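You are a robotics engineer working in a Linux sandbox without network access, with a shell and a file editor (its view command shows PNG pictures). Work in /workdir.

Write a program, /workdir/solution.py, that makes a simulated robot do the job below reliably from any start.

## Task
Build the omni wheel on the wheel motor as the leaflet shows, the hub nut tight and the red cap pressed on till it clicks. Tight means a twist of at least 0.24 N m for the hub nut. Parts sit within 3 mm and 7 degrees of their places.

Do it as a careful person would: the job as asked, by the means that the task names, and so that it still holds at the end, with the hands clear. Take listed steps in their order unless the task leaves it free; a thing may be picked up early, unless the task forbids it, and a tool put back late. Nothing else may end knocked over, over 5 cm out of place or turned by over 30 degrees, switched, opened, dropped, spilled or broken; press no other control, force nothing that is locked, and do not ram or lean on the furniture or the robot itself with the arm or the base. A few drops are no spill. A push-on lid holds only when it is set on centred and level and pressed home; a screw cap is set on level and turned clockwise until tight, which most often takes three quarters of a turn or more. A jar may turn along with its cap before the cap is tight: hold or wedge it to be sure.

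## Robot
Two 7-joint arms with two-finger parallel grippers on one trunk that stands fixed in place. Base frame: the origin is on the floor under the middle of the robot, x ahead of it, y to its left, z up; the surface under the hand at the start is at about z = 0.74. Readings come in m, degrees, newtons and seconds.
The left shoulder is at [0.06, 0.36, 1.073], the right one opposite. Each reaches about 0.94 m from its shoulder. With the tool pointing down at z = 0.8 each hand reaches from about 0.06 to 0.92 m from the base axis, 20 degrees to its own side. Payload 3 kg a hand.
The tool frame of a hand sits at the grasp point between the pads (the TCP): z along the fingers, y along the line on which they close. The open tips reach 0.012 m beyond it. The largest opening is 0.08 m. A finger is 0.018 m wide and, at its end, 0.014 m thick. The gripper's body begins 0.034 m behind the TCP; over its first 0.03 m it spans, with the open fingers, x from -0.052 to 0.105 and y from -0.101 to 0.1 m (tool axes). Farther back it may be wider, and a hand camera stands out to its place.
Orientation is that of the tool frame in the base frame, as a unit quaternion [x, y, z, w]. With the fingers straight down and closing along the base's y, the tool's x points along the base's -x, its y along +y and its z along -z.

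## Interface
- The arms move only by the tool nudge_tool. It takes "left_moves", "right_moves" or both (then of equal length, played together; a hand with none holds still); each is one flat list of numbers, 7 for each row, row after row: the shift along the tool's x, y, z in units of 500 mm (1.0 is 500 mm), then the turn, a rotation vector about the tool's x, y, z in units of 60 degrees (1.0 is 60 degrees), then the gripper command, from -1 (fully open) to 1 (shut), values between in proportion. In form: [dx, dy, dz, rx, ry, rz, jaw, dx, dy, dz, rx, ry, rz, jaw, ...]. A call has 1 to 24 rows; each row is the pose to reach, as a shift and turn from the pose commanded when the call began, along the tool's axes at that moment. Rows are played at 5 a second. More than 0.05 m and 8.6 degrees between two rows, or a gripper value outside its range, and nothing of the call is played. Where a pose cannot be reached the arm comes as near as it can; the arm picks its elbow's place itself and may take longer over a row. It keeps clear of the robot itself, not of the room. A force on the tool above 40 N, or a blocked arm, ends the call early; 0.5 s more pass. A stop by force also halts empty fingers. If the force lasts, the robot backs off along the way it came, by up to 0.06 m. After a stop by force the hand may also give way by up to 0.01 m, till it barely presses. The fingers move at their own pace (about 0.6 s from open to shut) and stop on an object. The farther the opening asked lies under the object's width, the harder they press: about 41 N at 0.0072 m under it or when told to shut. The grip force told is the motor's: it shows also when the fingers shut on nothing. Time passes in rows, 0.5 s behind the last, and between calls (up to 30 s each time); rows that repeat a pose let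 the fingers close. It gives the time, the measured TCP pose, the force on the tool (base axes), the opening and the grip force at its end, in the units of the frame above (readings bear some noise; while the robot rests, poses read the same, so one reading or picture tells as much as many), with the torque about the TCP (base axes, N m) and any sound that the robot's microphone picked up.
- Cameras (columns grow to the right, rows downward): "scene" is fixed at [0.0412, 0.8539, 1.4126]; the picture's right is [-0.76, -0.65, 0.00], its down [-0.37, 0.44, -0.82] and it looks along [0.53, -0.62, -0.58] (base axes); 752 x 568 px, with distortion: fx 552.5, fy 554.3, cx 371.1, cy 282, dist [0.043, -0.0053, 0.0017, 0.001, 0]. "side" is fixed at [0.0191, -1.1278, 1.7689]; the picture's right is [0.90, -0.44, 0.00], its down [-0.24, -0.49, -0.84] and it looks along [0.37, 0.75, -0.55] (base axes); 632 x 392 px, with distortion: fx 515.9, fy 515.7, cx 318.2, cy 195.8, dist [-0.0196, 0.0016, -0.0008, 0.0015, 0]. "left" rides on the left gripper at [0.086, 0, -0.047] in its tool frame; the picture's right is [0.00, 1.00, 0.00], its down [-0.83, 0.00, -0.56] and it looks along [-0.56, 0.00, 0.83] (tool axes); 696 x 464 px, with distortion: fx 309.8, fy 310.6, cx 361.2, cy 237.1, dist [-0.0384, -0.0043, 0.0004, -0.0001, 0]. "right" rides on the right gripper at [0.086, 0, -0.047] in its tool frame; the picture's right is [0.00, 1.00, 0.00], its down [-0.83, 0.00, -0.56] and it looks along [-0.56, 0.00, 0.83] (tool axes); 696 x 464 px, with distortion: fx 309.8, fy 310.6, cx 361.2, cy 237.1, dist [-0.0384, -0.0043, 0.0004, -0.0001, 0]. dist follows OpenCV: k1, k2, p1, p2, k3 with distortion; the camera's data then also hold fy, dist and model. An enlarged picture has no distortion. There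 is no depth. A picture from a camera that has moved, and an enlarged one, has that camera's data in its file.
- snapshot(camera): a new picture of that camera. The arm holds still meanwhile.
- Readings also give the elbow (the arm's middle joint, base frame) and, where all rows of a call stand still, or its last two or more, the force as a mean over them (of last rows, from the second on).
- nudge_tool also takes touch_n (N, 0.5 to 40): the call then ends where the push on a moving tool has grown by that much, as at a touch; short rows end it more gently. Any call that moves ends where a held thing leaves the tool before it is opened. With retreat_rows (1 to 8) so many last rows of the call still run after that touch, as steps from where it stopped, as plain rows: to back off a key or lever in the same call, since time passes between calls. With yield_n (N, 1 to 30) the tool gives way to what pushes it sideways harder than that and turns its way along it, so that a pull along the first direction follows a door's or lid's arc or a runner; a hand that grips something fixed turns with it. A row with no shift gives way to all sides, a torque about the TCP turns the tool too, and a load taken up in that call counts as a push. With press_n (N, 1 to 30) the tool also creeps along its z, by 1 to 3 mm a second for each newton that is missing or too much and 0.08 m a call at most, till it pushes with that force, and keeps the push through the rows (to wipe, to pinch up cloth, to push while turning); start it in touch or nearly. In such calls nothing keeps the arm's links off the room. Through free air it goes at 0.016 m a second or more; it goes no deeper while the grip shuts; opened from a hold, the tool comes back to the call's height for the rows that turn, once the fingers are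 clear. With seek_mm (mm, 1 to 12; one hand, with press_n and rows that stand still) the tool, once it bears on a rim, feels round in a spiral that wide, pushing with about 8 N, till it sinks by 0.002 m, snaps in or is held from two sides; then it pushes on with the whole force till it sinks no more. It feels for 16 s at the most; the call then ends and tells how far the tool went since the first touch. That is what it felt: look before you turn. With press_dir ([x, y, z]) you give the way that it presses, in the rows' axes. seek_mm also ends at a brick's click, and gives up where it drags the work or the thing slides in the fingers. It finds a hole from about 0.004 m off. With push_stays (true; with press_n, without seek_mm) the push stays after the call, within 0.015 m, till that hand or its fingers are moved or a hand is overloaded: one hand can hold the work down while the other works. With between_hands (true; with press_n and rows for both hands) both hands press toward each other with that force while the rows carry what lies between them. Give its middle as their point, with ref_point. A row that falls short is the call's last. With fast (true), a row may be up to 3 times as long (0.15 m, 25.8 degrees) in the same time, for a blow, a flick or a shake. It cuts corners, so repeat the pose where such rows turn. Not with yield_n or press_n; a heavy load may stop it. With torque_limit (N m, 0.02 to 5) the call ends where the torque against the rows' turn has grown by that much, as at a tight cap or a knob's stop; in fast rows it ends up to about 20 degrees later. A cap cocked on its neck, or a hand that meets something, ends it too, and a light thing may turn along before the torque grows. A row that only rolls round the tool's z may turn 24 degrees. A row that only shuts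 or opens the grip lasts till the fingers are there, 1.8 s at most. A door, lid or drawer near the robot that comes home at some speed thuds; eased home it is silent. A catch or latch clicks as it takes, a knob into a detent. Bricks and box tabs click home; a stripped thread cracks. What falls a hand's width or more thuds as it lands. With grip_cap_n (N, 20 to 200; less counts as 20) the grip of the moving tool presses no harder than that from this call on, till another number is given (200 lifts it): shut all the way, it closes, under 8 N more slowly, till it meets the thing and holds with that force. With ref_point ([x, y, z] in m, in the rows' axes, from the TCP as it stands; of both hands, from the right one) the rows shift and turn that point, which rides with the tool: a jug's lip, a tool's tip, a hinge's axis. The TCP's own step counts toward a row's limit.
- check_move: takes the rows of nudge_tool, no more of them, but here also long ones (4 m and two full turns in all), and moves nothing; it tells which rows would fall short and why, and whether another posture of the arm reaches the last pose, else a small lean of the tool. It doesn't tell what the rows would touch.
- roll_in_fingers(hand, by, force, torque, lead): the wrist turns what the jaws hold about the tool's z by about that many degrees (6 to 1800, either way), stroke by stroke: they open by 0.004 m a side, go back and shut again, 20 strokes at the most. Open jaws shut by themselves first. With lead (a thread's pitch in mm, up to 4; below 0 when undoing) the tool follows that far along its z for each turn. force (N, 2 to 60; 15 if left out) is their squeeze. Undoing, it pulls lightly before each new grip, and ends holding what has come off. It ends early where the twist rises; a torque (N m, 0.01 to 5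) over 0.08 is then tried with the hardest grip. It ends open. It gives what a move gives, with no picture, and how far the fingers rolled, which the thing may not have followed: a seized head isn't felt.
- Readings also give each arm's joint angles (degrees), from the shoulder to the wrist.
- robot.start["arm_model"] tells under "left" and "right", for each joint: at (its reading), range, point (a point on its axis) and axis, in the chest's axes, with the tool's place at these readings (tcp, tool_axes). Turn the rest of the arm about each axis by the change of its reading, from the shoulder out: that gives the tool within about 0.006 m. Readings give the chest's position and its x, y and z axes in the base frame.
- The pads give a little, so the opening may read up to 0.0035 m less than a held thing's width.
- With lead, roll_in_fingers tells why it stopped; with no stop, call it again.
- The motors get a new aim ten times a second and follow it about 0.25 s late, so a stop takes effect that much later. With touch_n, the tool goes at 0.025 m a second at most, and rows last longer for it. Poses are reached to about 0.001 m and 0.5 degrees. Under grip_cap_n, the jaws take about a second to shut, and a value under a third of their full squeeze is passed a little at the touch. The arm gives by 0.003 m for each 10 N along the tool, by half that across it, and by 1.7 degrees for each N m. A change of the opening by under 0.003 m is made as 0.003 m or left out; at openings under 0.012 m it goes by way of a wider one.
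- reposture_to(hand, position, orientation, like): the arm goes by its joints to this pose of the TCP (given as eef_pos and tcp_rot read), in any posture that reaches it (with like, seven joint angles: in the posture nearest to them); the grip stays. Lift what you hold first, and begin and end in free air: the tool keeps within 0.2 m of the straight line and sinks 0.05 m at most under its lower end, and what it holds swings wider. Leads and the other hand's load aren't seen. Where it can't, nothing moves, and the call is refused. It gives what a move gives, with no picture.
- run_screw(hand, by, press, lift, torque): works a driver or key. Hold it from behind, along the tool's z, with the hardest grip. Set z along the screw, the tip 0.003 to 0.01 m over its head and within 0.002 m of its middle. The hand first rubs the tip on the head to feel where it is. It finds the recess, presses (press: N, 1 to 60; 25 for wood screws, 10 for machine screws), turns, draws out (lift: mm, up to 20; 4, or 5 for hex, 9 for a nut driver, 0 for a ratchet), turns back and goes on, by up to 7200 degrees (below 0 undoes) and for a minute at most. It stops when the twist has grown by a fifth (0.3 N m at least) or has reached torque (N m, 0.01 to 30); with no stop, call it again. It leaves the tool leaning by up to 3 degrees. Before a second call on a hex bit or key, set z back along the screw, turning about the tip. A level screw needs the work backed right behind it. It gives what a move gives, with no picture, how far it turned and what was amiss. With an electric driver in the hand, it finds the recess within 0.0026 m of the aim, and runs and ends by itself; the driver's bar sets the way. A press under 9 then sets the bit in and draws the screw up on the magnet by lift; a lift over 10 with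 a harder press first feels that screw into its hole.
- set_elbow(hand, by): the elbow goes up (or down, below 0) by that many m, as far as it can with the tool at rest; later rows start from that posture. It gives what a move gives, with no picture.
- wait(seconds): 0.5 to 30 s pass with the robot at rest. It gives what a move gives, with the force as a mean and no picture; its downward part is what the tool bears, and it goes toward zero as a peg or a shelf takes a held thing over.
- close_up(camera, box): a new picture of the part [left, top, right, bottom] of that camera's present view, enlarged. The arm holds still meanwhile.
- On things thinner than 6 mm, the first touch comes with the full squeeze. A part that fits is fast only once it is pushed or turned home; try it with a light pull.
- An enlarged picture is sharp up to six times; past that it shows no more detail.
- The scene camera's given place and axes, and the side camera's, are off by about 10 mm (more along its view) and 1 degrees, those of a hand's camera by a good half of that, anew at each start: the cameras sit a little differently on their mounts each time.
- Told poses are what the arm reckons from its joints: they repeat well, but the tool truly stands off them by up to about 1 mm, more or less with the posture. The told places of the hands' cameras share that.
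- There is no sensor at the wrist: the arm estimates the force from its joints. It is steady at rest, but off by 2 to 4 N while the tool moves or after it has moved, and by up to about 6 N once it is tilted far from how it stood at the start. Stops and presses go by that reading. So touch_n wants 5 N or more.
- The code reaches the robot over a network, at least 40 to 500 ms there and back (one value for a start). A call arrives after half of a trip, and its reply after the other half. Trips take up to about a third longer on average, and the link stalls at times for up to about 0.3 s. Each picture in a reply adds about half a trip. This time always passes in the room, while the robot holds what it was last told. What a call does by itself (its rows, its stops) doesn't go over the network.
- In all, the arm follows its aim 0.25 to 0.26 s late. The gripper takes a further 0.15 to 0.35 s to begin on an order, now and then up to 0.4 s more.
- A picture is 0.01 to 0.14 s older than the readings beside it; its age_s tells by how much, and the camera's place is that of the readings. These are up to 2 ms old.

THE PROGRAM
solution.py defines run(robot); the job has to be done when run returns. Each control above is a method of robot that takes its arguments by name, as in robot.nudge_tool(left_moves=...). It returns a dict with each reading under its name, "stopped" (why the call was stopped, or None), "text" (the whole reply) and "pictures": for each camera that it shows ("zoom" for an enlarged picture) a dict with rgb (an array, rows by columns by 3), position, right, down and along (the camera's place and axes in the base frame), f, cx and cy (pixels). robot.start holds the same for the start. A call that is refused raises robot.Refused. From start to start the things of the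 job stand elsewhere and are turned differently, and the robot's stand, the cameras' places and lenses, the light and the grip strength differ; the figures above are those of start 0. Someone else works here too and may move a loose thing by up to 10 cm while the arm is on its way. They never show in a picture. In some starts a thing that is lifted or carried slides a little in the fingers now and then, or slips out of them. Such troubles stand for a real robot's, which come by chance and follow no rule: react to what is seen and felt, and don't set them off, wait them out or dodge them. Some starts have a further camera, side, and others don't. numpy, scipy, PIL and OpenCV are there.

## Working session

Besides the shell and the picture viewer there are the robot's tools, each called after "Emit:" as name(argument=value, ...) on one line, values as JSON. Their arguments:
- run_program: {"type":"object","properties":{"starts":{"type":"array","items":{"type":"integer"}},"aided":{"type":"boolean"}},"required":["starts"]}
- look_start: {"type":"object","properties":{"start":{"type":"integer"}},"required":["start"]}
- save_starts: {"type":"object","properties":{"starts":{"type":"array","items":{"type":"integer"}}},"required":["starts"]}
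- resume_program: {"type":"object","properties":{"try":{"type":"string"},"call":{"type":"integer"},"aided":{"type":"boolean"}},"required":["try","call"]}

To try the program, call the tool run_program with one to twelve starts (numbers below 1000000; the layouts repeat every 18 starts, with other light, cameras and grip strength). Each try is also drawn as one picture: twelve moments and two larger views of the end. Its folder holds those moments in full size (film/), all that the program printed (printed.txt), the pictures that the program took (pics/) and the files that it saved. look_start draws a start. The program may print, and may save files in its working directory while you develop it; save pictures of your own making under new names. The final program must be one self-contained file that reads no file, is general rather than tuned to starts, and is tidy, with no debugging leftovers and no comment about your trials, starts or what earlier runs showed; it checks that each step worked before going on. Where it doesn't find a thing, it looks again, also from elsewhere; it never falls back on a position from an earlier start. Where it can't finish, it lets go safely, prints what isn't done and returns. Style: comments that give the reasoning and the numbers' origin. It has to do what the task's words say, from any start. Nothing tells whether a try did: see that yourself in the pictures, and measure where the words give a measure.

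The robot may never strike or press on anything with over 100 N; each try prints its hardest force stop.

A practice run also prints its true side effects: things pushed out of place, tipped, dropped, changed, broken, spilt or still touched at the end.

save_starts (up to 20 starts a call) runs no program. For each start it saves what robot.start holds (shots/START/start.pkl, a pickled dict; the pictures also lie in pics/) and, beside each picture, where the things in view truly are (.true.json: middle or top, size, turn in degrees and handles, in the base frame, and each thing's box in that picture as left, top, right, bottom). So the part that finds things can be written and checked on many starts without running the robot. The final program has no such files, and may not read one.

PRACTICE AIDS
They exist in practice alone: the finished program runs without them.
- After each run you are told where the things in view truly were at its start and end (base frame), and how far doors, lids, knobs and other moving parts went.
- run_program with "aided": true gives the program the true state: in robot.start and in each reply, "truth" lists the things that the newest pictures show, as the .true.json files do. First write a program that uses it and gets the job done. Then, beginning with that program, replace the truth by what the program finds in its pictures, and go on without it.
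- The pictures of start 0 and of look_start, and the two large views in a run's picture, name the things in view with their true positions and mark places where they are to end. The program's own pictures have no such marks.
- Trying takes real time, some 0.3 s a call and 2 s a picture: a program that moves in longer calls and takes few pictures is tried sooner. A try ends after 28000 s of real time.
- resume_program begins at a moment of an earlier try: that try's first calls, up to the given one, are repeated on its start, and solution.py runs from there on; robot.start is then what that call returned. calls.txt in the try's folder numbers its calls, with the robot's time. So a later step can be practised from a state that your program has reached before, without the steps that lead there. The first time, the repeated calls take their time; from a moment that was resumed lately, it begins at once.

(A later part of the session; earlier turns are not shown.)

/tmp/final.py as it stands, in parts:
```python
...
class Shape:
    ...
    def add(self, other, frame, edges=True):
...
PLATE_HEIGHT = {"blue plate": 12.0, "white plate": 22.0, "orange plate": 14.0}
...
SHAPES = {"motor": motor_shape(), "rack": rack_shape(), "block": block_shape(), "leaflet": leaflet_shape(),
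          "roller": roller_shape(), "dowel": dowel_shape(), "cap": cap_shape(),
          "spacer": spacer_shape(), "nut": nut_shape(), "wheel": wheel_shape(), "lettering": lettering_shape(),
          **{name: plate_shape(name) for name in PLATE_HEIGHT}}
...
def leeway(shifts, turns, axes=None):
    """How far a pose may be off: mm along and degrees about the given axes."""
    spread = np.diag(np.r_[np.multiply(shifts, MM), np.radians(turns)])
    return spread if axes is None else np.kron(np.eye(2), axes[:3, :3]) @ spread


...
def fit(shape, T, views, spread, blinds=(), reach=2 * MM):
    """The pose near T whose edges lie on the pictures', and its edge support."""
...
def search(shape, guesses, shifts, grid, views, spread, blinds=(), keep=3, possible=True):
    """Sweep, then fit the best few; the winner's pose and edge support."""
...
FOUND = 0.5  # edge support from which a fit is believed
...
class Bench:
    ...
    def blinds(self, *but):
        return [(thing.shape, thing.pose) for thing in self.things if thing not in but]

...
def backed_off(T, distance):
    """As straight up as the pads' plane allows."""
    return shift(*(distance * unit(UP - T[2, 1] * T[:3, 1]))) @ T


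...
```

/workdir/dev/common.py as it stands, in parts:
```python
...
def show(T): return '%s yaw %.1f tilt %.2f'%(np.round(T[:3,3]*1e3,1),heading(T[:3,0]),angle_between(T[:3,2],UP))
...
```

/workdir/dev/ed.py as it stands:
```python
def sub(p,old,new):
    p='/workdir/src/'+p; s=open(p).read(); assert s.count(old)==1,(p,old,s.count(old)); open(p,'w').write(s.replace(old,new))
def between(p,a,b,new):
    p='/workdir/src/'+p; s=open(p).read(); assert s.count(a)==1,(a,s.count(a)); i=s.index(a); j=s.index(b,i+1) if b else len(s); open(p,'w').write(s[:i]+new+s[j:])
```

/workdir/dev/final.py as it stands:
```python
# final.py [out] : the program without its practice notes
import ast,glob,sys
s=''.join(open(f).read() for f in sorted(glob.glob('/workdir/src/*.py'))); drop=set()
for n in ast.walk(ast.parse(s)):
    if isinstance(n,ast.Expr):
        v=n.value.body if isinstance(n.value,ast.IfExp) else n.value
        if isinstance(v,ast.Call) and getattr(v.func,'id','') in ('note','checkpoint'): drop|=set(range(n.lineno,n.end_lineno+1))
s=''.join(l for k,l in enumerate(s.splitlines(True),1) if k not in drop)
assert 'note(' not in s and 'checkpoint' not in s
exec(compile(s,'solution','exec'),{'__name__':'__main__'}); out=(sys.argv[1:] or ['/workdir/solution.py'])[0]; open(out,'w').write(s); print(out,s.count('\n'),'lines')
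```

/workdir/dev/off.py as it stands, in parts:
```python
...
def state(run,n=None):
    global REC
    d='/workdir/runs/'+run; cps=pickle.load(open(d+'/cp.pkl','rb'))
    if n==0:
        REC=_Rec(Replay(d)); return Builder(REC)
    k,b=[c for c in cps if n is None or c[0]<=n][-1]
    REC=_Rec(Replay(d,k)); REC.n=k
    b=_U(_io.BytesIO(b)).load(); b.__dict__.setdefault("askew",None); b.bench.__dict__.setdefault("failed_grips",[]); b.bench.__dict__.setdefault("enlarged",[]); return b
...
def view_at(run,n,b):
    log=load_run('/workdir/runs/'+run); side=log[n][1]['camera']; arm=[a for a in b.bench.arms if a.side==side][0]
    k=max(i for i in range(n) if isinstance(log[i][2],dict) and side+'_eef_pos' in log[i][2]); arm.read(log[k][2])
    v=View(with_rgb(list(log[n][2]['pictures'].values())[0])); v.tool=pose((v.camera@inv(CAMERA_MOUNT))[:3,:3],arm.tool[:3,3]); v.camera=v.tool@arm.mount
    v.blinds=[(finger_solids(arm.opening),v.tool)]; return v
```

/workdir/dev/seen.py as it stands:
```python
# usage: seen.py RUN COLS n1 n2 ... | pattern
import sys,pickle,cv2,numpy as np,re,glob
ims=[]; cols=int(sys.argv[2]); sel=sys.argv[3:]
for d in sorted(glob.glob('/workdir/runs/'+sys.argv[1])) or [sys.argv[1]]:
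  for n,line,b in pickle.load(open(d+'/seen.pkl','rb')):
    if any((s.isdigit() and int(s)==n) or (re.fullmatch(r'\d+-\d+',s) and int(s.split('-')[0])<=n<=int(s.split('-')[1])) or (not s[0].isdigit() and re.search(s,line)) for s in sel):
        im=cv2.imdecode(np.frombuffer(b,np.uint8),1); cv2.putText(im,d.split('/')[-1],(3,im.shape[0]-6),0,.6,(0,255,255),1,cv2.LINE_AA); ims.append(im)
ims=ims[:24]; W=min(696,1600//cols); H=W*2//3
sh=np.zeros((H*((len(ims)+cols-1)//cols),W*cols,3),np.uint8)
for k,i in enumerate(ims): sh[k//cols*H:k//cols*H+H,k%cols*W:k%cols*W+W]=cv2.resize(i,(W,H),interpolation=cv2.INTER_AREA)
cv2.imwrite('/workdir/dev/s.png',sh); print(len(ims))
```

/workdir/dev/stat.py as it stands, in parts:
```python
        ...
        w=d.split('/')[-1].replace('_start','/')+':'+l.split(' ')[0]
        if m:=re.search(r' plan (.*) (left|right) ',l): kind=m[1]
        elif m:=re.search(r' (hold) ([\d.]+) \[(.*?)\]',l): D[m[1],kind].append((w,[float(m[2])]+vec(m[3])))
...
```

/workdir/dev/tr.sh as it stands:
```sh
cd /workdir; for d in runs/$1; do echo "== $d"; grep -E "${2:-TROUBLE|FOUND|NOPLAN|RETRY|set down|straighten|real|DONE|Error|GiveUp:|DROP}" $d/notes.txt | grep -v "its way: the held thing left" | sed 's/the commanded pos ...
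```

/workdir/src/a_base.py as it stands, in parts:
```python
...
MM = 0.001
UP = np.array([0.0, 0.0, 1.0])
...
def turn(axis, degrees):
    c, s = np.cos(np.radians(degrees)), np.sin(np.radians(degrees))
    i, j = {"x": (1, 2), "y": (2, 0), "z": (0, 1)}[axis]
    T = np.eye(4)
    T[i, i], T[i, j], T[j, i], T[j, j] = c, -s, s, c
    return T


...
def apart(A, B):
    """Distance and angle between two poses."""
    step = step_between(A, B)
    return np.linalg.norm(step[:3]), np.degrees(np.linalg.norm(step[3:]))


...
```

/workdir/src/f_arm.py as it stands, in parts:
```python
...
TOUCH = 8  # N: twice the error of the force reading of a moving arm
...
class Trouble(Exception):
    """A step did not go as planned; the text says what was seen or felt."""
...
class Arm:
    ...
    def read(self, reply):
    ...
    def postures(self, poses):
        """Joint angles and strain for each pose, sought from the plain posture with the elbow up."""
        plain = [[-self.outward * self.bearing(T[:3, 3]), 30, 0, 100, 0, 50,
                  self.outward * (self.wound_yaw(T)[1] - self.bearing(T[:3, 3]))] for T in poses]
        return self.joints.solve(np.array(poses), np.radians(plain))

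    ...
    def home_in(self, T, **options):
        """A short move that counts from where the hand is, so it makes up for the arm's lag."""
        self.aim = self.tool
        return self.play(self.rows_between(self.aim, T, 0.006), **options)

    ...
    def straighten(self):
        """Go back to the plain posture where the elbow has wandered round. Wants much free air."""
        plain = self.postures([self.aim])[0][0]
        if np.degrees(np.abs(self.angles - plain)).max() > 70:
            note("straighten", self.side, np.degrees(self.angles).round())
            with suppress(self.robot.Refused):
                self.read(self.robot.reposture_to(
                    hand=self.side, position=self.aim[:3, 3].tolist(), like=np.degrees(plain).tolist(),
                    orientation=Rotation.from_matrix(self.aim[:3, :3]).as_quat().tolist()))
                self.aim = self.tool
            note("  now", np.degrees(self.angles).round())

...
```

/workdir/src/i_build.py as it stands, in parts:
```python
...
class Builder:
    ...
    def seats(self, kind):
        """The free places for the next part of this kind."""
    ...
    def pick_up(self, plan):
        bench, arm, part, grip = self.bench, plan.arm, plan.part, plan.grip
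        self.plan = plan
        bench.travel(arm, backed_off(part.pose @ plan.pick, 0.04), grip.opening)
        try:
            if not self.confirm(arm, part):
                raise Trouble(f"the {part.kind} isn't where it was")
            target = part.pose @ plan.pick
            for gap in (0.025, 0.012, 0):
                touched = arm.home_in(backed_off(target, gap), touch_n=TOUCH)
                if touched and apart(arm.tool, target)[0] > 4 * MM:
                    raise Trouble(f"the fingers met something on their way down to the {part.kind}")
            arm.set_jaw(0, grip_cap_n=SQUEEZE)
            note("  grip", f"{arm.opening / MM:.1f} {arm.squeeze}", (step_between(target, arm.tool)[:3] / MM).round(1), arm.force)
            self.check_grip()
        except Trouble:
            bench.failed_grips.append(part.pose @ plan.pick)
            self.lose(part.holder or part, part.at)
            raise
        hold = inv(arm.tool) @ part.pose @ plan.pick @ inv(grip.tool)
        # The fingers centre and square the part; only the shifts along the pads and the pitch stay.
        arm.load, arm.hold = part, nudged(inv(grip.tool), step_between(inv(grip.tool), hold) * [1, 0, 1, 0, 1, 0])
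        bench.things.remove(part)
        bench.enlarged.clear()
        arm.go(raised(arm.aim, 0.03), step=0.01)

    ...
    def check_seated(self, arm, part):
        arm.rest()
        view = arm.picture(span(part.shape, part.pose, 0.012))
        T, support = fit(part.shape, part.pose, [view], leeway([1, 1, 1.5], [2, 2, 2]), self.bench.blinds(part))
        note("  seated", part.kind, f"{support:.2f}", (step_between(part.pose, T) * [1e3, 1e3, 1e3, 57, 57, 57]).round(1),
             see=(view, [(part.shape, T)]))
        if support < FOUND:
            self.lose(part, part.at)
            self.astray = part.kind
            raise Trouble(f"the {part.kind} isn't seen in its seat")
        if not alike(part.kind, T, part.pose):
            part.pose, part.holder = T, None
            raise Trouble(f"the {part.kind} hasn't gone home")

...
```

```bash
cd /workdir && python3 - <<'E'
exec(open('dev/ed.py').read())
sub('f_arm.py','''        """Go back to the plain posture where the elbow has wandered round. Wants much free air."""
        plain = self.postures([self.aim])[0][0]
        if np.degrees(np.abs(self.angles - plain)).max() > 70:''','''        """Go back to the plain posture where the upper arm has wandered round. Wants much free air.

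        Twisted by over 30 degrees, the shoulder flips over as the arm reaches out, and nears its joints' ends."""
        plain = self.postures([self.aim])[0][0]
        if np.degrees(abs(self.angles[2] - plain[2])) > 25:''')
sub('i_build.py','''                touched = arm.home_in(backed_off(target, gap), touch_n=TOUCH)
                if touched and apart(arm.tool, target)[0] > 4 * MM:
                    raise Trouble(f"the fingers met something on their way down to the {part.kind}")''',
'''                arm.home_in(backed_off(target, gap), touch_n=TOUCH)
                if apart(arm.tool, backed_off(target, gap))[0] > 4 * MM:
                    raise Trouble(f"the fingers don't get down to the {part.kind}")''')
sub('i_build.py','''        T, support = fit(part.shape, part.pose, [view], leeway([1, 1, 1.5], [2, 2, 2]), self.bench.blinds(part))
''','''        spread, blinds = leeway([1, 1, 1.5], [2, 2, 2]), self.bench.blinds(part)
        T, support = fit(part.shape, part.pose, [view], spread, blinds)
        if support < FOUND and part.kind in PLATE_HEIGHT:  # turned a little, it rests on the rollers' ends
            T, support = search(part.shape, [part.pose @ turn("z", yaw) for yaw in range(-4, 5)],
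                                np.outer(range(10), MM * UP), MM, [view], spread, blinds)
''')
E
python3 - <<'E'
exec(open('/workdir/dev/off.py').read())
b=state('029_start59',453); v=view_at('029_start59',453,b); T0=b.seats('orange plate')[0]; sh=SHAPES['orange plate']
T,s=search(sh,[T0@turn('z',y) for y in range(-4,5)],np.outer(range(10),MM*UP),MM,[v],leeway([1, 1, 1.5], [2, 2, 2]),b.bench.blinds()); print(show(T0),show(T),s)
E
python3 dev/seen.py 029_start59 3 445 446 453; awk '$1>=493 && $1<=510' runs/029_start59/notes.txt | cut -c1-120; python3 dev/stat.py '029*' | grep -E "^(in|seated|hold) .*plate"
```

```text
[614.5  40.5 826.1] yaw -89.9 tilt 0.01 [615.3  40.  831.8] yaw -92.2 tilt 0.09 0.8873720136518771
3
493 919s   grip 7.8 37.9 [-0.1  0.3 -0. ] [ 0.8 -1.   0.9]
498 925s   hold 0.81 [-0.6  0.   0.   0.4 -0.3  0.1]
499 925s   wheel white plate 0.83 [615.2  40.2 804.1] y-90.0 t0.0
502 935s   in orange plate [ 0.4 -0.2 -0.2] [-0.2 -0.4  6.1]
506 940s   seated orange plate 0.91 [ 0.1 -0.  -0.1  0.1  0.1 -0. ]
506 940s === checkpoint
506 940s STEP spacer 1
507 940s plan spacer left cost 0.96 of 4623 -75/0 -60/0
hold    blue plate    12 min [  0.79  -3.2   -0.3   -0.3   -2.4  -11.7   -0.4 ] max [ 0.9  0.1  0.4 10.7  0.3  0.1  0.6] 029/56:108
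hold    orange plate  13 min [ 0.75 -2.1  -0.3  -0.4  -0.4  -3.3  -0.4 ] max [ 0.88 -0.3   0.1   2.6   0.4   0.    0.1 ] 029/61:476
hold    white plate   12 min [ 0.79 -2.2  -0.4  -0.3  -0.2  -3.6  -0.4 ] max [0.89 0.4  0.1  2.6  0.4  0.2  0.4 ] 029/55:247
in      blue plate    12 min [-0.4 -0.6  0.3] max [0.2 0.4 1.7] 029/63:97
in      orange plate  13 min [-0.4 -0.8 -0.5] max [ 0.6  0.2 22.7] 029/56:430
in      white plate   12 min [-0.1 -0.4  0.1] max [ 0.9  0.5 33.8] 029/58:275
seated  blue plate    12 min [ 0.84 -0.3  -0.4   0.3  -0.2  -0.2  -0.2 ] max [0.89 0.4  0.5  1.8  0.1  0.2  1.4 ] 029/57:134
seated  orange plate  19 min [ 0.32 -0.5  -0.7  -0.4  -2.6  -0.2  -1.2 ] max [0.94 0.7  0.5  1.3  0.5  1.9  0.5 ] 029/59:453
seated  white plate   12 min [ 0.79 -0.3  -0.5  -0.   -0.3  -0.2  -0.9 ] max [ 0.87  0.5   0.5   0.6  -0.   -0.    0.3 ] 029/55:261
```

View /workdir/dev/s.png

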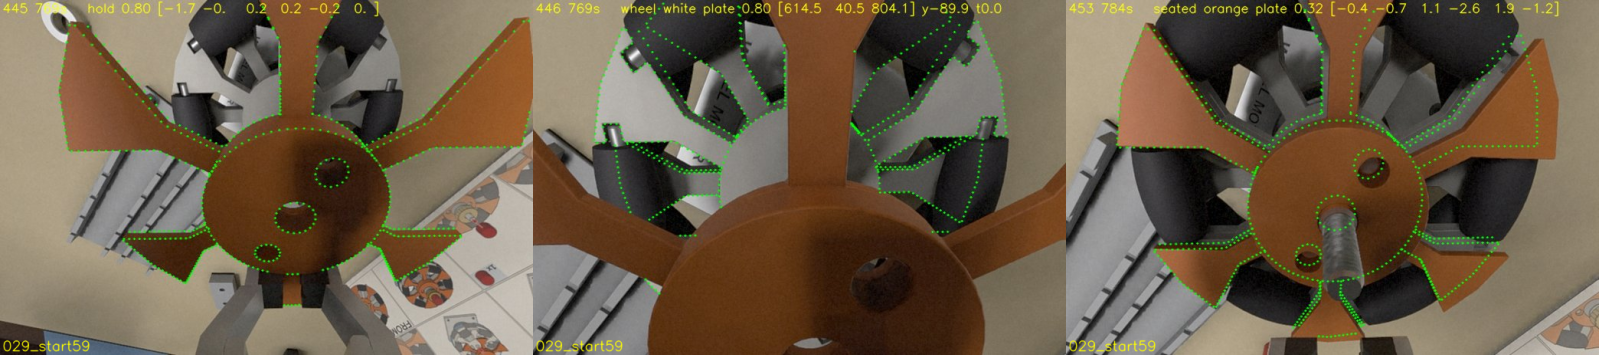

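```bash
cd /workdir && grep -h TROUBLE runs/01[6-9]*/notes.txt runs/02*/notes.txt | sed -E 's/^[0-9]+ [0-9]+s //; s/[0-9]+/N/g; s/left|right/S/g' | cut -c1-130 | sort | uniq -c | sort -rn; grep -h "fingers rolled" runs/02*/notes.txt | sed -E 's/^[0-9]+ [0-9]+s //; s/[0-9.-]+/N/g' | sort | uniq -c; grep -H "fell short" runs/01[6-9]*/notes.txt runs/02*/notes.txt | cut -c1-130 | head; grep -h "cap heard" runs/02*/notes.txt | sed -E 's/^[0-9]+ [0-9]+s //' | sort | uniq -c; grep -ho "heard: [a-z, ]*" runs/029*/notes.txt | sort | uniq -c;  grep -h "nut at" runs/029*/notes.txt | awk '{printf "%s/%s ",$5,$6}'; python3 dev/stat.py '029*' | grep -E "^(confirm|holder|wheel|grip)"
```

```text
     60 TROUBLE no hand can get at the dowel
     58 TROUBLE the S arm stopped on its way: the held thing S the tool
     19 TROUBLE no hand can get at the cap
     12 TROUBLE no hand can get at the roller
      7 TROUBLE the orange plate isn't seen in its seat
      7 TROUBLE the S arm stopped on its way: stopped in row N (S hand): the held thing S the tool; the commanded pose is now the measured
      6 TROUBLE the roller isn't where it was
      6 TROUBLE the orange plate doesn't look as it should
      6 TROUBLE the blue plate doesn't look as it should
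      5 TROUBLE the S arm stopped on its way: the arm fell short
      5 TROUBLE no hand can take the roller
      4 TROUBLE the white plate isn't seen in its seat
      3 TROUBLE resumed
      2 TROUBLE the white plate isn't where it was
      2 TROUBLE the nut isn't where it was
      2 TROUBLE the fingers met something on their way down to the cap
      2 TROUBLE the blue plate isn't where it was
      2 TROUBLE no hand can get at the spacer
      1 TROUBLE the spacer isn't where it was
      1 TROUBLE the spacer isn't seen in its seat
      1 TROUBLE the nut doesn't come tight
      1 TROUBLE the fingers shut to N mm on the blue plate
      1 TROUBLE the fingers are N mm apart, which doesn't fit the spacer
      1 TROUBLE the fingers are N mm apart, which doesn't fit the dowel
      1 TROUBLE the dowel isn't where it was
      1 TROUBLE the dowel isn't seen in its seat
      1 TROUBLE the cap isn't where it was
      1 TROUBLE the cap isn't seen in its seat
    132    TEXT fingers rolled: N | strokes: N
      3    TEXT fingers rolled: N | strokes: N | stopped: the arm has no room for the strokes
    266    TEXT fingers rolled: N | strokes: N | stopped: the twist at the wrist rose to the torque asked for
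runs/021_start27/notes.txt:733 1751s TROUBLE the left arm stopped on its way: the arm fell short
runs/021_start27/notes.txt:736 1754s TROUBLE the left arm stopped on its way: the arm fell short
runs/021_start27/notes.txt:739 1756s TROUBLE the left arm stopped on its way: the arm fell short
runs/021_start27/notes.txt:742 1759s TROUBLE the left arm stopped on its way: the arm fell short
runs/021_start27/notes.txt:745 1762s TROUBLE the left arm stopped on its way: the arm fell short
runs/021_start27/notes.txt:745 1762s GiveUp: the left arm stopped on its way: the arm fell short
     22   cap heard snap
     11 heard: snap
      1 heard: snap 
9.8/0.84 5.7/0.91 1.1/0.86 0.9/0.89 9.5/0.82 5.5/0.83 0.6/0.83 0.6/0.81 9.9/0.83 5.4/0.90 1.2/0.87 0.3/0.93 9.8/0.84 5.1/0.86 0.5/0.85 0.9/0.84 8.9/0.79 6.0/0.83 1.4/0.82 0.9/0.86 10.0/0.82 5.4/0.90 1.3/0.86 0.9/0.90 1.0/0.85 10.1/0.81 5.3/0.84 0.9/0.78 1.1/0.83 10.0/0.81 5.4/0.85 1.0/0.79 1.0/0.82 10.2/0.81 5.4/0.88 1.1/0.88 0.7/0.86 10.5/0.84 6.6/0.84 1.4/0.83 1.5/0.83 9.3/0.82 5.3/0.87 1.6/0.81 0.7/0.84 9.2/0.81 5.8/0.83 1.0/0.83 0.4/0.80 confirm blue plate    12 min [ 0.9 -1.8 -2.3 -1. ] max [0.93 1.6  0.2  1.3 ] 029/57:117
confirm cap           18 min [ 0.09 -7.2  -2.5  -0.2 ] max [1.  1.3 1.7 2.7] 029/61:40
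confirm dowel         24 min [ 0.69 -0.1  -0.1   0.  ] max [0.97 0.2  0.2  0.  ] 029/54:95
confirm nut           17 min [ 0.  -2.4 -4.4 -0.2] max [0.91 6.   0.5  3.5 ] 029/59:534
confirm orange plate  13 min [ 0.85 -2.4  -4.9  -1.1 ] max [0.95 1.   0.6  1.6 ] 029/54:435
confirm roller       147 min [ 0.47 -0.1  -0.3  -0.3 ] max [0.89 0.5  1.5  1.  ] 029/54:343
confirm spacer        18 min [ 0.91 -2.8  -2.2  -0.5 ] max [1.  0.7 1.2 3.1] 029/57:456
confirm white plate   12 min [ 0.85 -1.2  -1.4  -0.6 ] max [0.89 1.7  1.6  0.7 ] 029/56:257
grip    blue plate    12 min [ 8.3 20.7] max [ 9.  41.9] 029/60:88
grip    cap           17 min [20.5 20.7] max [21.4 42.2] 029/57:524
grip    dowel         24 min [ 6.9 20.8] max [ 7.4 42.2] 029/54:99
grip    nut           16 min [32.5 21. ] max [33.6 41.9] 029/55:453
grip    orange plate  13 min [ 7.7 20.9] max [ 8.4 42.2] 029/58:424
grip    roller       147 min [34.7 20.3] max [35.  42.3] 029/58:128
grip    spacer        18 min [ 0.  12.3] max [27.4 42.2] 029/63:431
grip    white plate   12 min [ 8.5 20.5] max [ 8.9 42.2] 029/60:248
holder  dowel         24 min [0.78] max [0.96] 029/54:95
holder  roller       144 min [0.58] max [0.86] 029/54:343
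wheel   blue plate    84 min [0.74] max [0.92] 029/56:267
wheel   motor         36 min [0.78] max [0.92] 029/64:116
wheel   orange plate  48 min [0.76] max [0.89] 029/61:566
wheel   white plate   86 min [0.67] max [0.92] 029/59:472
```

```bash
cd /workdir && python3 dev/final.py /tmp/final.py && wc /tmp/final.py && (python3 -m pyflakes /tmp/final.py 2>&1 | head; awk 'length>120' /tmp/final.py | wc -l) && sed -n 1,330p /tmp/final.py
```

```text
/tmp/final.py 2178 lines
  2178  13676 109467 /tmp/final.py
python3.13: No module named pyflakes
18
"""Build the omni wheel on the wheel motor, in the leaflet's order:

two dowels, blue plate, six rollers, white plate, six rollers, orange plate, spacer, hub nut, red cap.

The hand cameras find each thing by its colour and measure it by fitting a model of its edges.
The holes have only half a millimetre of play, which is less than the cameras' own errors. So
just before a part goes in, it and its seat are measured by the same camera from the same place.
Hand and grip are chosen for each part by what is in reach and clear of everything else.
Each step is checked by touch and by a new picture; a part that has been moved or has fallen
is looked for, and the step is done over.
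"""
import re
from contextlib import suppress
from dataclasses import dataclass
from functools import cached_property
from itertools import chain, product

import cv2
import numpy as np
from numpy.linalg import inv
from scipy.spatial.transform import Rotation

MM = 0.001
UP = np.array([0.0, 0.0, 1.0])


# --------------------------------------------------------------------------
# Poses: 4 x 4 matrices, lengths in metres, angles in degrees
# --------------------------------------------------------------------------

def pose(axes=None, at=(0, 0, 0)):
    T = np.eye(4)
    if axes is not None:
        T[:3, :3] = axes
    T[:3, 3] = at
    return T


def shift(x=0.0, y=0.0, z=0.0):
    return pose(at=(x, y, z))


def turn(axis, degrees):
    c, s = np.cos(np.radians(degrees)), np.sin(np.radians(degrees))
    i, j = {"x": (1, 2), "y": (2, 0), "z": (0, 1)}[axis]
    T = np.eye(4)
    T[i, i], T[i, j], T[j, i], T[j, j] = c, -s, s, c
    return T


def carry(T, points):
    return np.asarray(points) @ T[:3, :3].T + T[:3, 3]


def raised(T, height):
    return shift(z=height) @ T


def no_lower_than(z, T):
    return raised(T, max(z - T[2, 3], 0))


def unit(v):
    return v / np.maximum(np.linalg.norm(v, axis=-1, keepdims=True), 1e-12)


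def nudged(T, step):
    """T after a shift and a turn (rotation vector, radians) about its origin, in the outer axes."""
    return pose(Rotation.from_rotvec(step[3:]).as_matrix() @ T[:3, :3], T[:3, 3] + step[:3])


def step_between(A, B):
    """The step for which nudged(A, step) is B."""
    return np.r_[B[:3, 3] - A[:3, 3], Rotation.from_matrix(B[:3, :3] @ A[:3, :3].T).as_rotvec()]


def apart(A, B):
    """Distance and angle between two poses."""
    step = step_between(A, B)
    return np.linalg.norm(step[:3]), np.degrees(np.linalg.norm(step[3:]))


def heading(v):
    return np.degrees(np.arctan2(v[1], v[0]))


def levelled(T):
    return shift(*T[:3, 3]) @ turn("z", heading(T[:3, 0]))


def angle_between(a, b):
    return np.degrees(np.arccos(np.clip(unit(a) @ unit(b), -1, 1)))


def wrapped(degrees):
    return (degrees + 180) % 360 - 180


# --------------------------------------------------------------------------
# Shapes: the edges that a thing shows and the convex solids that hide them
# --------------------------------------------------------------------------

class Shape:
    """Built in millimetres, kept in metres. `spacing` is the gap between edge samples."""

    def __init__(self, spacing=2.0):
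        self.spacing = spacing
        self.points = np.zeros((0, 3))
        self.tangents = np.zeros((0, 3))
        self.cones = []   # (frame, heights, radii, slope): their outline depends on the eye
        self.solids = []  # rows (normal, offset); inside where normal . p < offset in every row
        self.corners = np.zeros((0, 3))  # of the solids

    def _edge(self, points, tangents, frame):
        frame = np.eye(4) if frame is None else frame
        self.points = np.r_[self.points, carry(frame, points * MM)]
        self.tangents = np.r_[self.tangents, unit(tangents) @ frame[:3, :3].T]

    def _fractions(self, length, least=2):
        n = max(least, int(length / self.spacing + 0.37))
        return (np.arange(n) + 0.5) / n

    def line(self, a, b, frame=None):
        a, b = np.array(a, float), np.array(b, float)
        t = self._fractions(np.linalg.norm(b - a))[:, None]
        self._edge(a + t * (b - a), np.tile(b - a, (len(t), 1)), frame)
        return self

    def ring(self, radius, z, x=0.0, y=0.0, frame=None):
        a = 2 * np.pi * self._fractions(2 * np.pi * radius, 16)
        self._edge(np.c_[x + radius * np.cos(a), y + radius * np.sin(a), np.full(len(a), z)],
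                   np.c_[-np.sin(a), np.cos(a), np.zeros(len(a))], frame)
        return self

    def solid(self, corners, z0, z1, frame=None):
        """A prism over an anticlockwise convex polygon, without edges."""
        frame = np.eye(4) if frame is None else frame
        corners = np.array(corners, float) * MM
        along = unit(np.roll(corners, -1, 0) - corners)
        normals = np.r_[np.c_[along[:, 1], -along[:, 0], np.zeros(len(along))], [UP, -UP]]
        offsets = np.r_[(normals[:-2, :2] * corners).sum(1), z1 * MM, -z0 * MM]
        normals = normals @ frame[:3, :3].T
        self.solids.append(np.c_[normals, offsets + normals @ frame[:3, 3]])
        for z in (z0, z1):
            self.corners = np.r_[self.corners, carry(frame, np.c_[corners, np.full(len(corners), z * MM)])]
        return self

    def outline(self, corners, heights, frame=None):
        """An open polygon's edges at each of the heights."""
        for z in heights:
            for a, b in zip(corners, corners[1:]):
                self.line((*a, z), (*b, z), frame)
        return self

    def box(self, x0, x1, y0, y1, z0, z1, edges_at=(), frame=None):
        corners = [(x0, y0), (x1, y0), (x1, y1), (x0, y1)]
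        return self.solid(corners, z0, z1, frame).outline(corners + corners[:1], edges_at, frame)

    def lathe(self, profile, frame=None):
        """A round body from (radius, z) pairs with rising z."""
        a = np.arange(16) * np.pi / 8
        for (r0, z0), (r1, z1) in zip(profile, profile[1:]):
            t = self._fractions(z1 - z0)
            self.cones.append((np.eye(4) if frame is None else frame, (z0 + t * (z1 - z0)) * MM,
                               (r0 + t * (r1 - r0)) * MM, (r1 - r0) / (z1 - z0)))
            self.solid(min(r0, r1) * np.c_[np.cos(a), np.sin(a)], z0, z1, frame)
        return self

    def add(self, other, frame, edges=True):
        if edges:
            self._edge(other.points / MM, other.tangents, frame)
            self.cones += [(frame @ own, *rest) for own, *rest in other.cones]
        for planes in other.solids:
            normals = planes[:, :3] @ frame[:3, :3].T
            self.solids.append(np.c_[normals, planes[:, 3] + normals @ frame[:3, 3]])
        self.corners = np.r_[self.corners, carry(frame, other.corners)]
        return self

    @cached_property
    def cloud(self):
        """Points all over the shape, no two in one 3 mm cell, to keep a hand clear of."""
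        a = np.arange(12) * np.pi / 6
        rounds = [carry(frame, np.c_[np.outer(r, np.cos(a)).ravel(), np.outer(r, np.sin(a)).ravel(), np.repeat(z, 12)])
                  for frame, z, r, _ in self.cones]
        points = np.concatenate([self.corners, self.points, *rounds])
        return points[np.unique(np.rint(points / (3 * MM)), axis=0, return_index=True)[1]]

    @cached_property
    def core(self):
        """Some twenty points well within the outline."""
        return (self.cloud[::len(self.cloud) // 20] + self.cloud.mean(0)) / 2

    def edges_from(self, eye):
        """Sharp edges and the outlines of round bodies, for an eye in the shape's own frame."""
        points, tangents = [self.points], [self.tangents]
        for frame, z, r, slope in self.cones:
            e = carry(inv(frame), eye)
            graze = (r[0] + slope * (e[2] - z[0])) / max(np.hypot(e[0], e[1]), 1e-9)
            if abs(graze) < 0.95:
                for a in np.arctan2(e[1], e[0]) + np.arccos(graze) * np.array([1, -1]):
                    along = frame[:3, :3] @ unit(np.array([slope * np.cos(a), slope * np.sin(a), 1]))
                    points.append(carry(frame, np.c_[r * np.cos(a), r * np.sin(a), z]))
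                    tangents.append(np.tile(along, (len(z), 1)))
        return np.concatenate(points), np.concatenate(tangents)

    def hides(self, points, eye):
        """Which points lie behind a solid. Solids shrink by 0.1 mm so as not to hide their own edges."""
        hidden = np.zeros(len(points), bool)
        passing = np.linalg.norm(np.cross(eye, unit(points - eye)), axis=1)
        if passing.min(initial=np.inf) > np.linalg.norm(self.corners, axis=1).max(initial=0):
            return hidden
        for planes in self.solids:
            out_point = points @ planes[:, :3].T - planes[:, 3] + 0.1 * MM
            out_eye = planes[:, :3] @ eye - planes[:, 3] + 0.1 * MM
            rows = np.flatnonzero(~hidden & ~((out_point > 0) & (out_eye > 0)).any(1))
            out_point = out_point[rows]
            crossing = out_point / (out_point - out_eye + 1e-15)
            enter = np.where(out_point > 0, crossing, 0).max(1)
            leave = np.where(out_eye > 0, crossing, 1).min(1)
            hidden[rows] = enter < leave
        return hidden

    def distance(self, points):
        """A lower bound of each point's distance from the solids, negative inside."""
        least = np.full(len(points), np.inf)
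        for planes in self.solids:
            least = np.minimum(least, (points @ planes[:, :3].T - planes[:, 3]).max(1))
        return least


# --------------------------------------------------------------------------
# The kit and the hand. Sizes in mm, triangulated from enlarged pictures.
# A thing's origin is the middle of its underside, z up; rollers and dowels
# have theirs in the centre, z along the axis. x runs through the dowel holes.
# --------------------------------------------------------------------------

FLANGE_TOP = 52.0
THREAD_START = 107.3
SHAFT_TOP = 138.0
DOWEL_RADIUS_ON_HUB = 19.0
DOWEL_HALF = 28.0
ROLLER_CIRCLE = 62.0    # from the shaft to a roller's axis
ROLLER_RADIUS = 11.0
PLATE_HEIGHT = {"blue plate": 12.0, "white plate": 22.0, "orange plate": 14.0}
FIRST_SPOKE = {"blue plate": 0, "white plate": 30, "orange plate": 30}  # of the top star, degrees from x
RING_HEIGHT = {"spacer": 10.0, "nut": 14.0, "cap": 19.0}
RING_WIDTH = {"spacer": 28.0, "nut": 34.0, "cap": 22.0}


def motor_shape():
    shape = Shape(2.5).box(-54.8, 54.8, -54.8, 54.8, 0, 8, edges_at=(0, 8))
    for x in (-44, 44):
        for y in (-44, 44):
            shape.ring(4, 8.6, x, y)
    shape.lathe([(31.8, 8), (31.8, 34)]).ring(31.8, 8)
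    shape.lathe([(27.9, 37.8), (27.9, FLANGE_TOP)]).ring(27.9, 37.8).ring(27.9, FLANGE_TOP)
    for side in (-1, 1):
        shape.ring(4.2, FLANGE_TOP, side * DOWEL_RADIUS_ON_HUB)
    shape.lathe([(6, FLANGE_TOP), (6, THREAD_START)]).ring(6, THREAD_START)
    return shape.lathe([(4.9, THREAD_START + 1), (4.9, SHAFT_TOP - 1)]).ring(3.8, SHAFT_TOP)


def lettering_shape():
    """Top and foot of the words on the motor's base, on either side, which are just a dowel's size."""
    shape = Shape()
    for y in (-46.5, -41, 41, 46.5):
        shape.line((-34, y, 8), (34, y, 8))
    return shape


def add_star(shape, first, z0, z1, notched):
    """Six spokes: a 9 mm neck, then a head whose sides run along the 38 mm gap for a roller."""
    def by_gap(out, side):
        return tuple(carry(turn("z", 30), [out, -side, 0])[:2])

    def mirrored(corners):
        return [(x, -y) for x, y in corners]

    root, knee, corner, tip = (28.65, 4.47), by_gap(42.2, 19.2), by_gap(69.4, 19.2), (72.05, 0)
    notch = [by_gap(59.2, 19.2), by_gap(59.2, 24.9), by_gap(65, 24.9), by_gap(65, 19.2)] if notched else []
    for k in range(6):
        frame = turn("z", first + 60 * k)
        for corners, z in (([root, knee, corner, tip], z0), ([root, knee, *notch, corner, tip], z1)):
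            shape.outline(corners, [z], frame).outline(mirrored(corners), [z], frame)
        shape.box(25, 50, -4.47, 4.47, z0, z1, frame=frame)
        shape.solid([*mirrored([knee, corner]), tip, corner, knee], z0, z1, frame)


def plate_shape(name):
    top = PLATE_HEIGHT[name]
    shape = Shape().lathe([(29, 0), (29, top)]).ring(29, 0).ring(29, top)
    for z in (0, top):
        shape.ring(6.4, z).ring(4.5, z, DOWEL_RADIUS_ON_HUB).ring(4.5, z, -DOWEL_RADIUS_ON_HUB)
    if name != "orange plate":  # a thick star with notches for the rollers' pins
        add_star(shape, FIRST_SPOKE[name], top - 11.8, top - 0.1, True)
    if name != "blue plate":    # a thin star that closes the notches of the plate below
        add_star(shape, 0 if name == "white plate" else 30, 0, 4, False)
    return shape


def roller_shape():
    shape = Shape(1.2).lathe([(ROLLER_RADIUS - 2.3 * t * t, 18 * t) for t in np.linspace(-1, 1, 7)])
    shape.lathe([(2, -23.7), (2, -18)]).lathe([(2, 18), (2, 23.7)])
    return shape.ring(8.7, -18).ring(8.7, 18).ring(1.7, -23.9).ring(1.7, 23.9)


def dowel_shape():
    shape = Shape(1.2).lathe([(4, 1.2 - DOWEL_HALF), (4, DOWEL_HALF - 1.2)])
    for end in (-1, 1):
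        shape.ring(4, end * (DOWEL_HALF - 1.2)).ring(2.9, end * DOWEL_HALF)
    return shape


def spacer_shape():
    return Shape(1.2).lathe([(14, 0), (14, 10)]).ring(14, 0.6).ring(14, 9.4).ring(6.4, 9.8).ring(6.4, 0.2)


def nut_shape():
    """A knurled disc on a collar."""
    shape = Shape(1.2).lathe([(9.7, 0), (9.7, 5)]).lathe([(17, 5), (17, 14)])
    return shape.ring(9.7, 0).ring(17, 5).ring(17, 14).ring(5.35, 14).ring(5.35, 0)


def cap_shape():
    shoulder = np.radians(np.arange(0, 81, 8))
    shape = Shape(1.2).lathe([(11, 0), *zip(7 + 4 * np.cos(shoulder), 15 + 4 * np.sin(shoulder))])
    return shape.ring(11, 0.2).ring(5.2, 0)  # the bore goes by the shaft's tip


def wheel_shape():
```

```bash
cd /workdir && cat > dev/lint.py <<'EOF'
import ast,sys,re,collections
src=open(sys.argv[1]).read(); t=ast.parse(src)
names=collections.Counter(); attrs_load=collections.Counter(); attrs_store=set()
for n in ast.walk(t):
    if isinstance(n,ast.Name) and isinstance(n.ctx,ast.Load): names[n.id]+=1
    if isinstance(n,ast.Attribute):
        if isinstance(n.ctx,ast.Load): attrs_load[n.attr]+=1
        else: attrs_store.add(n.attr)
for n in t.body:
    if isinstance(n,(ast.Import,ast.ImportFrom)):
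        for a in n.names:
            if not names[(a.asname or a.name)]: print('import',a.name)
    if isinstance(n,(ast.FunctionDef,ast.ClassDef)) and not names[n.name]: print('def',n.name)
    if isinstance(n,ast.Assign):
        for x in ast.walk(n):
            if isinstance(x,ast.Name) and isinstance(x.ctx,ast.Store) and not names[x.id]: print('const',x.id)
    if isinstance(n,ast.ClassDef):
        for m in n.body:
            if isinstance(m,ast.FunctionDef) and not m.name.startswith('__') and not attrs_load[m.name]: print('method',n.name,m.name)
            if isinstance(m,ast.AnnAssign) and not attrs_load[m.target.id]: print('field',n.name,m.target.id)
for a in attrs_store:
    if not attrs_load[a]: print('attr',a)
for f in ast.walk(t):
    if isinstance(f,ast.FunctionDef):
        ld={x.id for x in ast.walk(f) if isinstance(x,ast.Name) and isinstance(x.ctx,ast.Load)}
        st={x.id for x in ast.walk(f) if isinstance(x,ast.Name) and isinstance(x.ctx,ast.Store)}|{a.arg for a in f.args.args+f.args.kwonlyargs}
        for v in st-ld-{'_','self'}: print('local',f.name,f.lineno,v)
    if isinstance(f,ast.Pass): print('pass',f.lineno)
    if isinstance(f,ast.ExceptHandler) and f.name and not any(isinstance(x,ast.Name) and x.id==f.name for x in ast.walk(f)): print('exc name',f.lineno)
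import builtins
defined=set(dir(builtins))
for n in ast.walk(t):
    if isinstance(n,ast.Name) and not isinstance(n.ctx,ast.Load): defined.add(n.id)
    if isinstance(n,(ast.FunctionDef,ast.ClassDef)): defined.add(n.name)
    if isinstance(n,ast.arg): defined.add(n.arg)
    if isinstance(n,ast.alias): defined.add(n.asname or n.name)
    if isinstance(n,ast.ExceptHandler) and n.name: defined.add(n.name)
print('undefined',[k for k in names if names[k] and k not in defined])
for i,l in enumerate(src.split('\n'),1):
    if len(l)>120: print(i,len(l),l)
for i,l in enumerate(src.split('\n'),1):
    if re.search(r'\b(trial|start \d|runs?\b.*show|tuned|debug|TODO|earlier|practice|truth)',l): print('word',i,l)
EOF
python3 dev/lint.py /tmp/final.py; cat dev/final.py
```

```text
const _
def run
attr squeeze
attr moment
undefined []
852 125             q = q + (eased @ np.linalg.solve(jacobian @ eased + 1e-4 * np.eye(6), miss[:, :, None]))[:, :, 0].clip(-0.2, 0.2)
1210 126                     choices.append((strain + apart(arm.tool, T)[1] / 400 + angle_between(eye - point, UP) / 100 + dislike(eye)
1281 122             arm = self.look_at(point, 0.36, dislike=lambda new: 2 * any(np.linalg.norm(new - eye) < 0.16 for eye in eyes))
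1390 124         return np.any([shape.hides(carry(inv(B), points), carry(inv(B), eye)) for shape, B in self.blinds()], axis=0).mean()
1556 124         return ([Grip(tips_at(by_ends, pitch), 36 * MM, 46 * MM, abs(pitch) / 40, pitch == 0) for pitch in (0, -20, 30, 50)]
1557 124                 + [Grip(tips_at(level @ shift(z=low * MM), pitch), 22 * MM, 29 * MM, abs(pitch) / 40 + (low + 7) / 8, False)
1567 126                         (2 * DOWEL_HALF + 8) * MM, 2.5 + abs(pitch) / 10, False) for side in (-1, 1) for pitch in (0, -8, 8)])
1574 122         return [Grip(tips_at(turn("z", FIRST_SPOKE[kind] + spoke) @ shift(out * MM, 0, low * MM) @ turn("z", yaw), pitch),
1685 126                 first += (grip.cost + reach + 0.4 * (arm not in bench.unparked) + 1.5 * np.linalg.norm(part.at - arm.shoulder)
1784 122             places += [(T, holder) for T in vacant([holder.pose @ T for T in CONTENTS[holder.kind][1]], bench.on(holder))]
1851 122             raise Trouble(f"the fingers are {plan.arm.opening / MM:.0f} mm apart, which doesn't fit the {plan.part.kind}")
1862 132         tipped = [pads @ turn("y", pitch) @ inv(pads) @ expected for pitch in ([0] if part.kind == "roller" else range(-15, 16, 3))]
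1863 129         slid, better = search(part.shape, tipped, disc_of_shifts(8 * MM, MM, arm.tool[:3, [0, 2]].T), MM, [view], spread, blinds)
1895 121         # A roller isn't pushed past its seat: out on the rim it would lever the light plate up before any touch is felt.
1981 122                  for rest, period in rests(kind)[:1 if kind == "dowel" else None] for yaw in range(0, max(period, 1), 45)]
2035 121         T, support = search(nut.shape, [raised(seat, z * MM) for z in range(-2, 20)], disc_of_shifts(MM, MM), MM, [view],
2109 122             cost = reach_costs(arm, [plate.pose @ tool])[0][0] + crowding(bench, plate.pose @ tool, 0, bench.cloud(plate))
2163 124         return ([f"{counts[kind] - len(self.built(kind))} x {kind} not fitted" for kind in counts if kind in self.lacking()]
# final.py [out] : the program without its practice notes
import ast,glob,sys
s=''.join(open(f).read() for f in sorted(glob.glob('/workdir/src/*.py'))); drop=set()
for n in ast.walk(ast.parse(s)):
    if isinstance(n,ast.Expr):
        v=n.value.body if isinstance(n.value,ast.IfExp) else n.value
        if isinstance(v,ast.Call) and getattr(v.func,'id','') in ('note','checkpoint'): drop|=set(range(n.lineno,n.end_lineno+1))
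s=''.join(l for k,l in enumerate(s.splitlines(True),1) if k not in drop)
assert 'note(' not in s and 'checkpoint' not in s
exec(compile(s,'solution','exec'),{'__name__':'__main__'}); out=(sys.argv[1:] or ['/workdir/solution.py'])[0]; open(out,'w').write(s); print(out,s.count('\n'),'lines')
```

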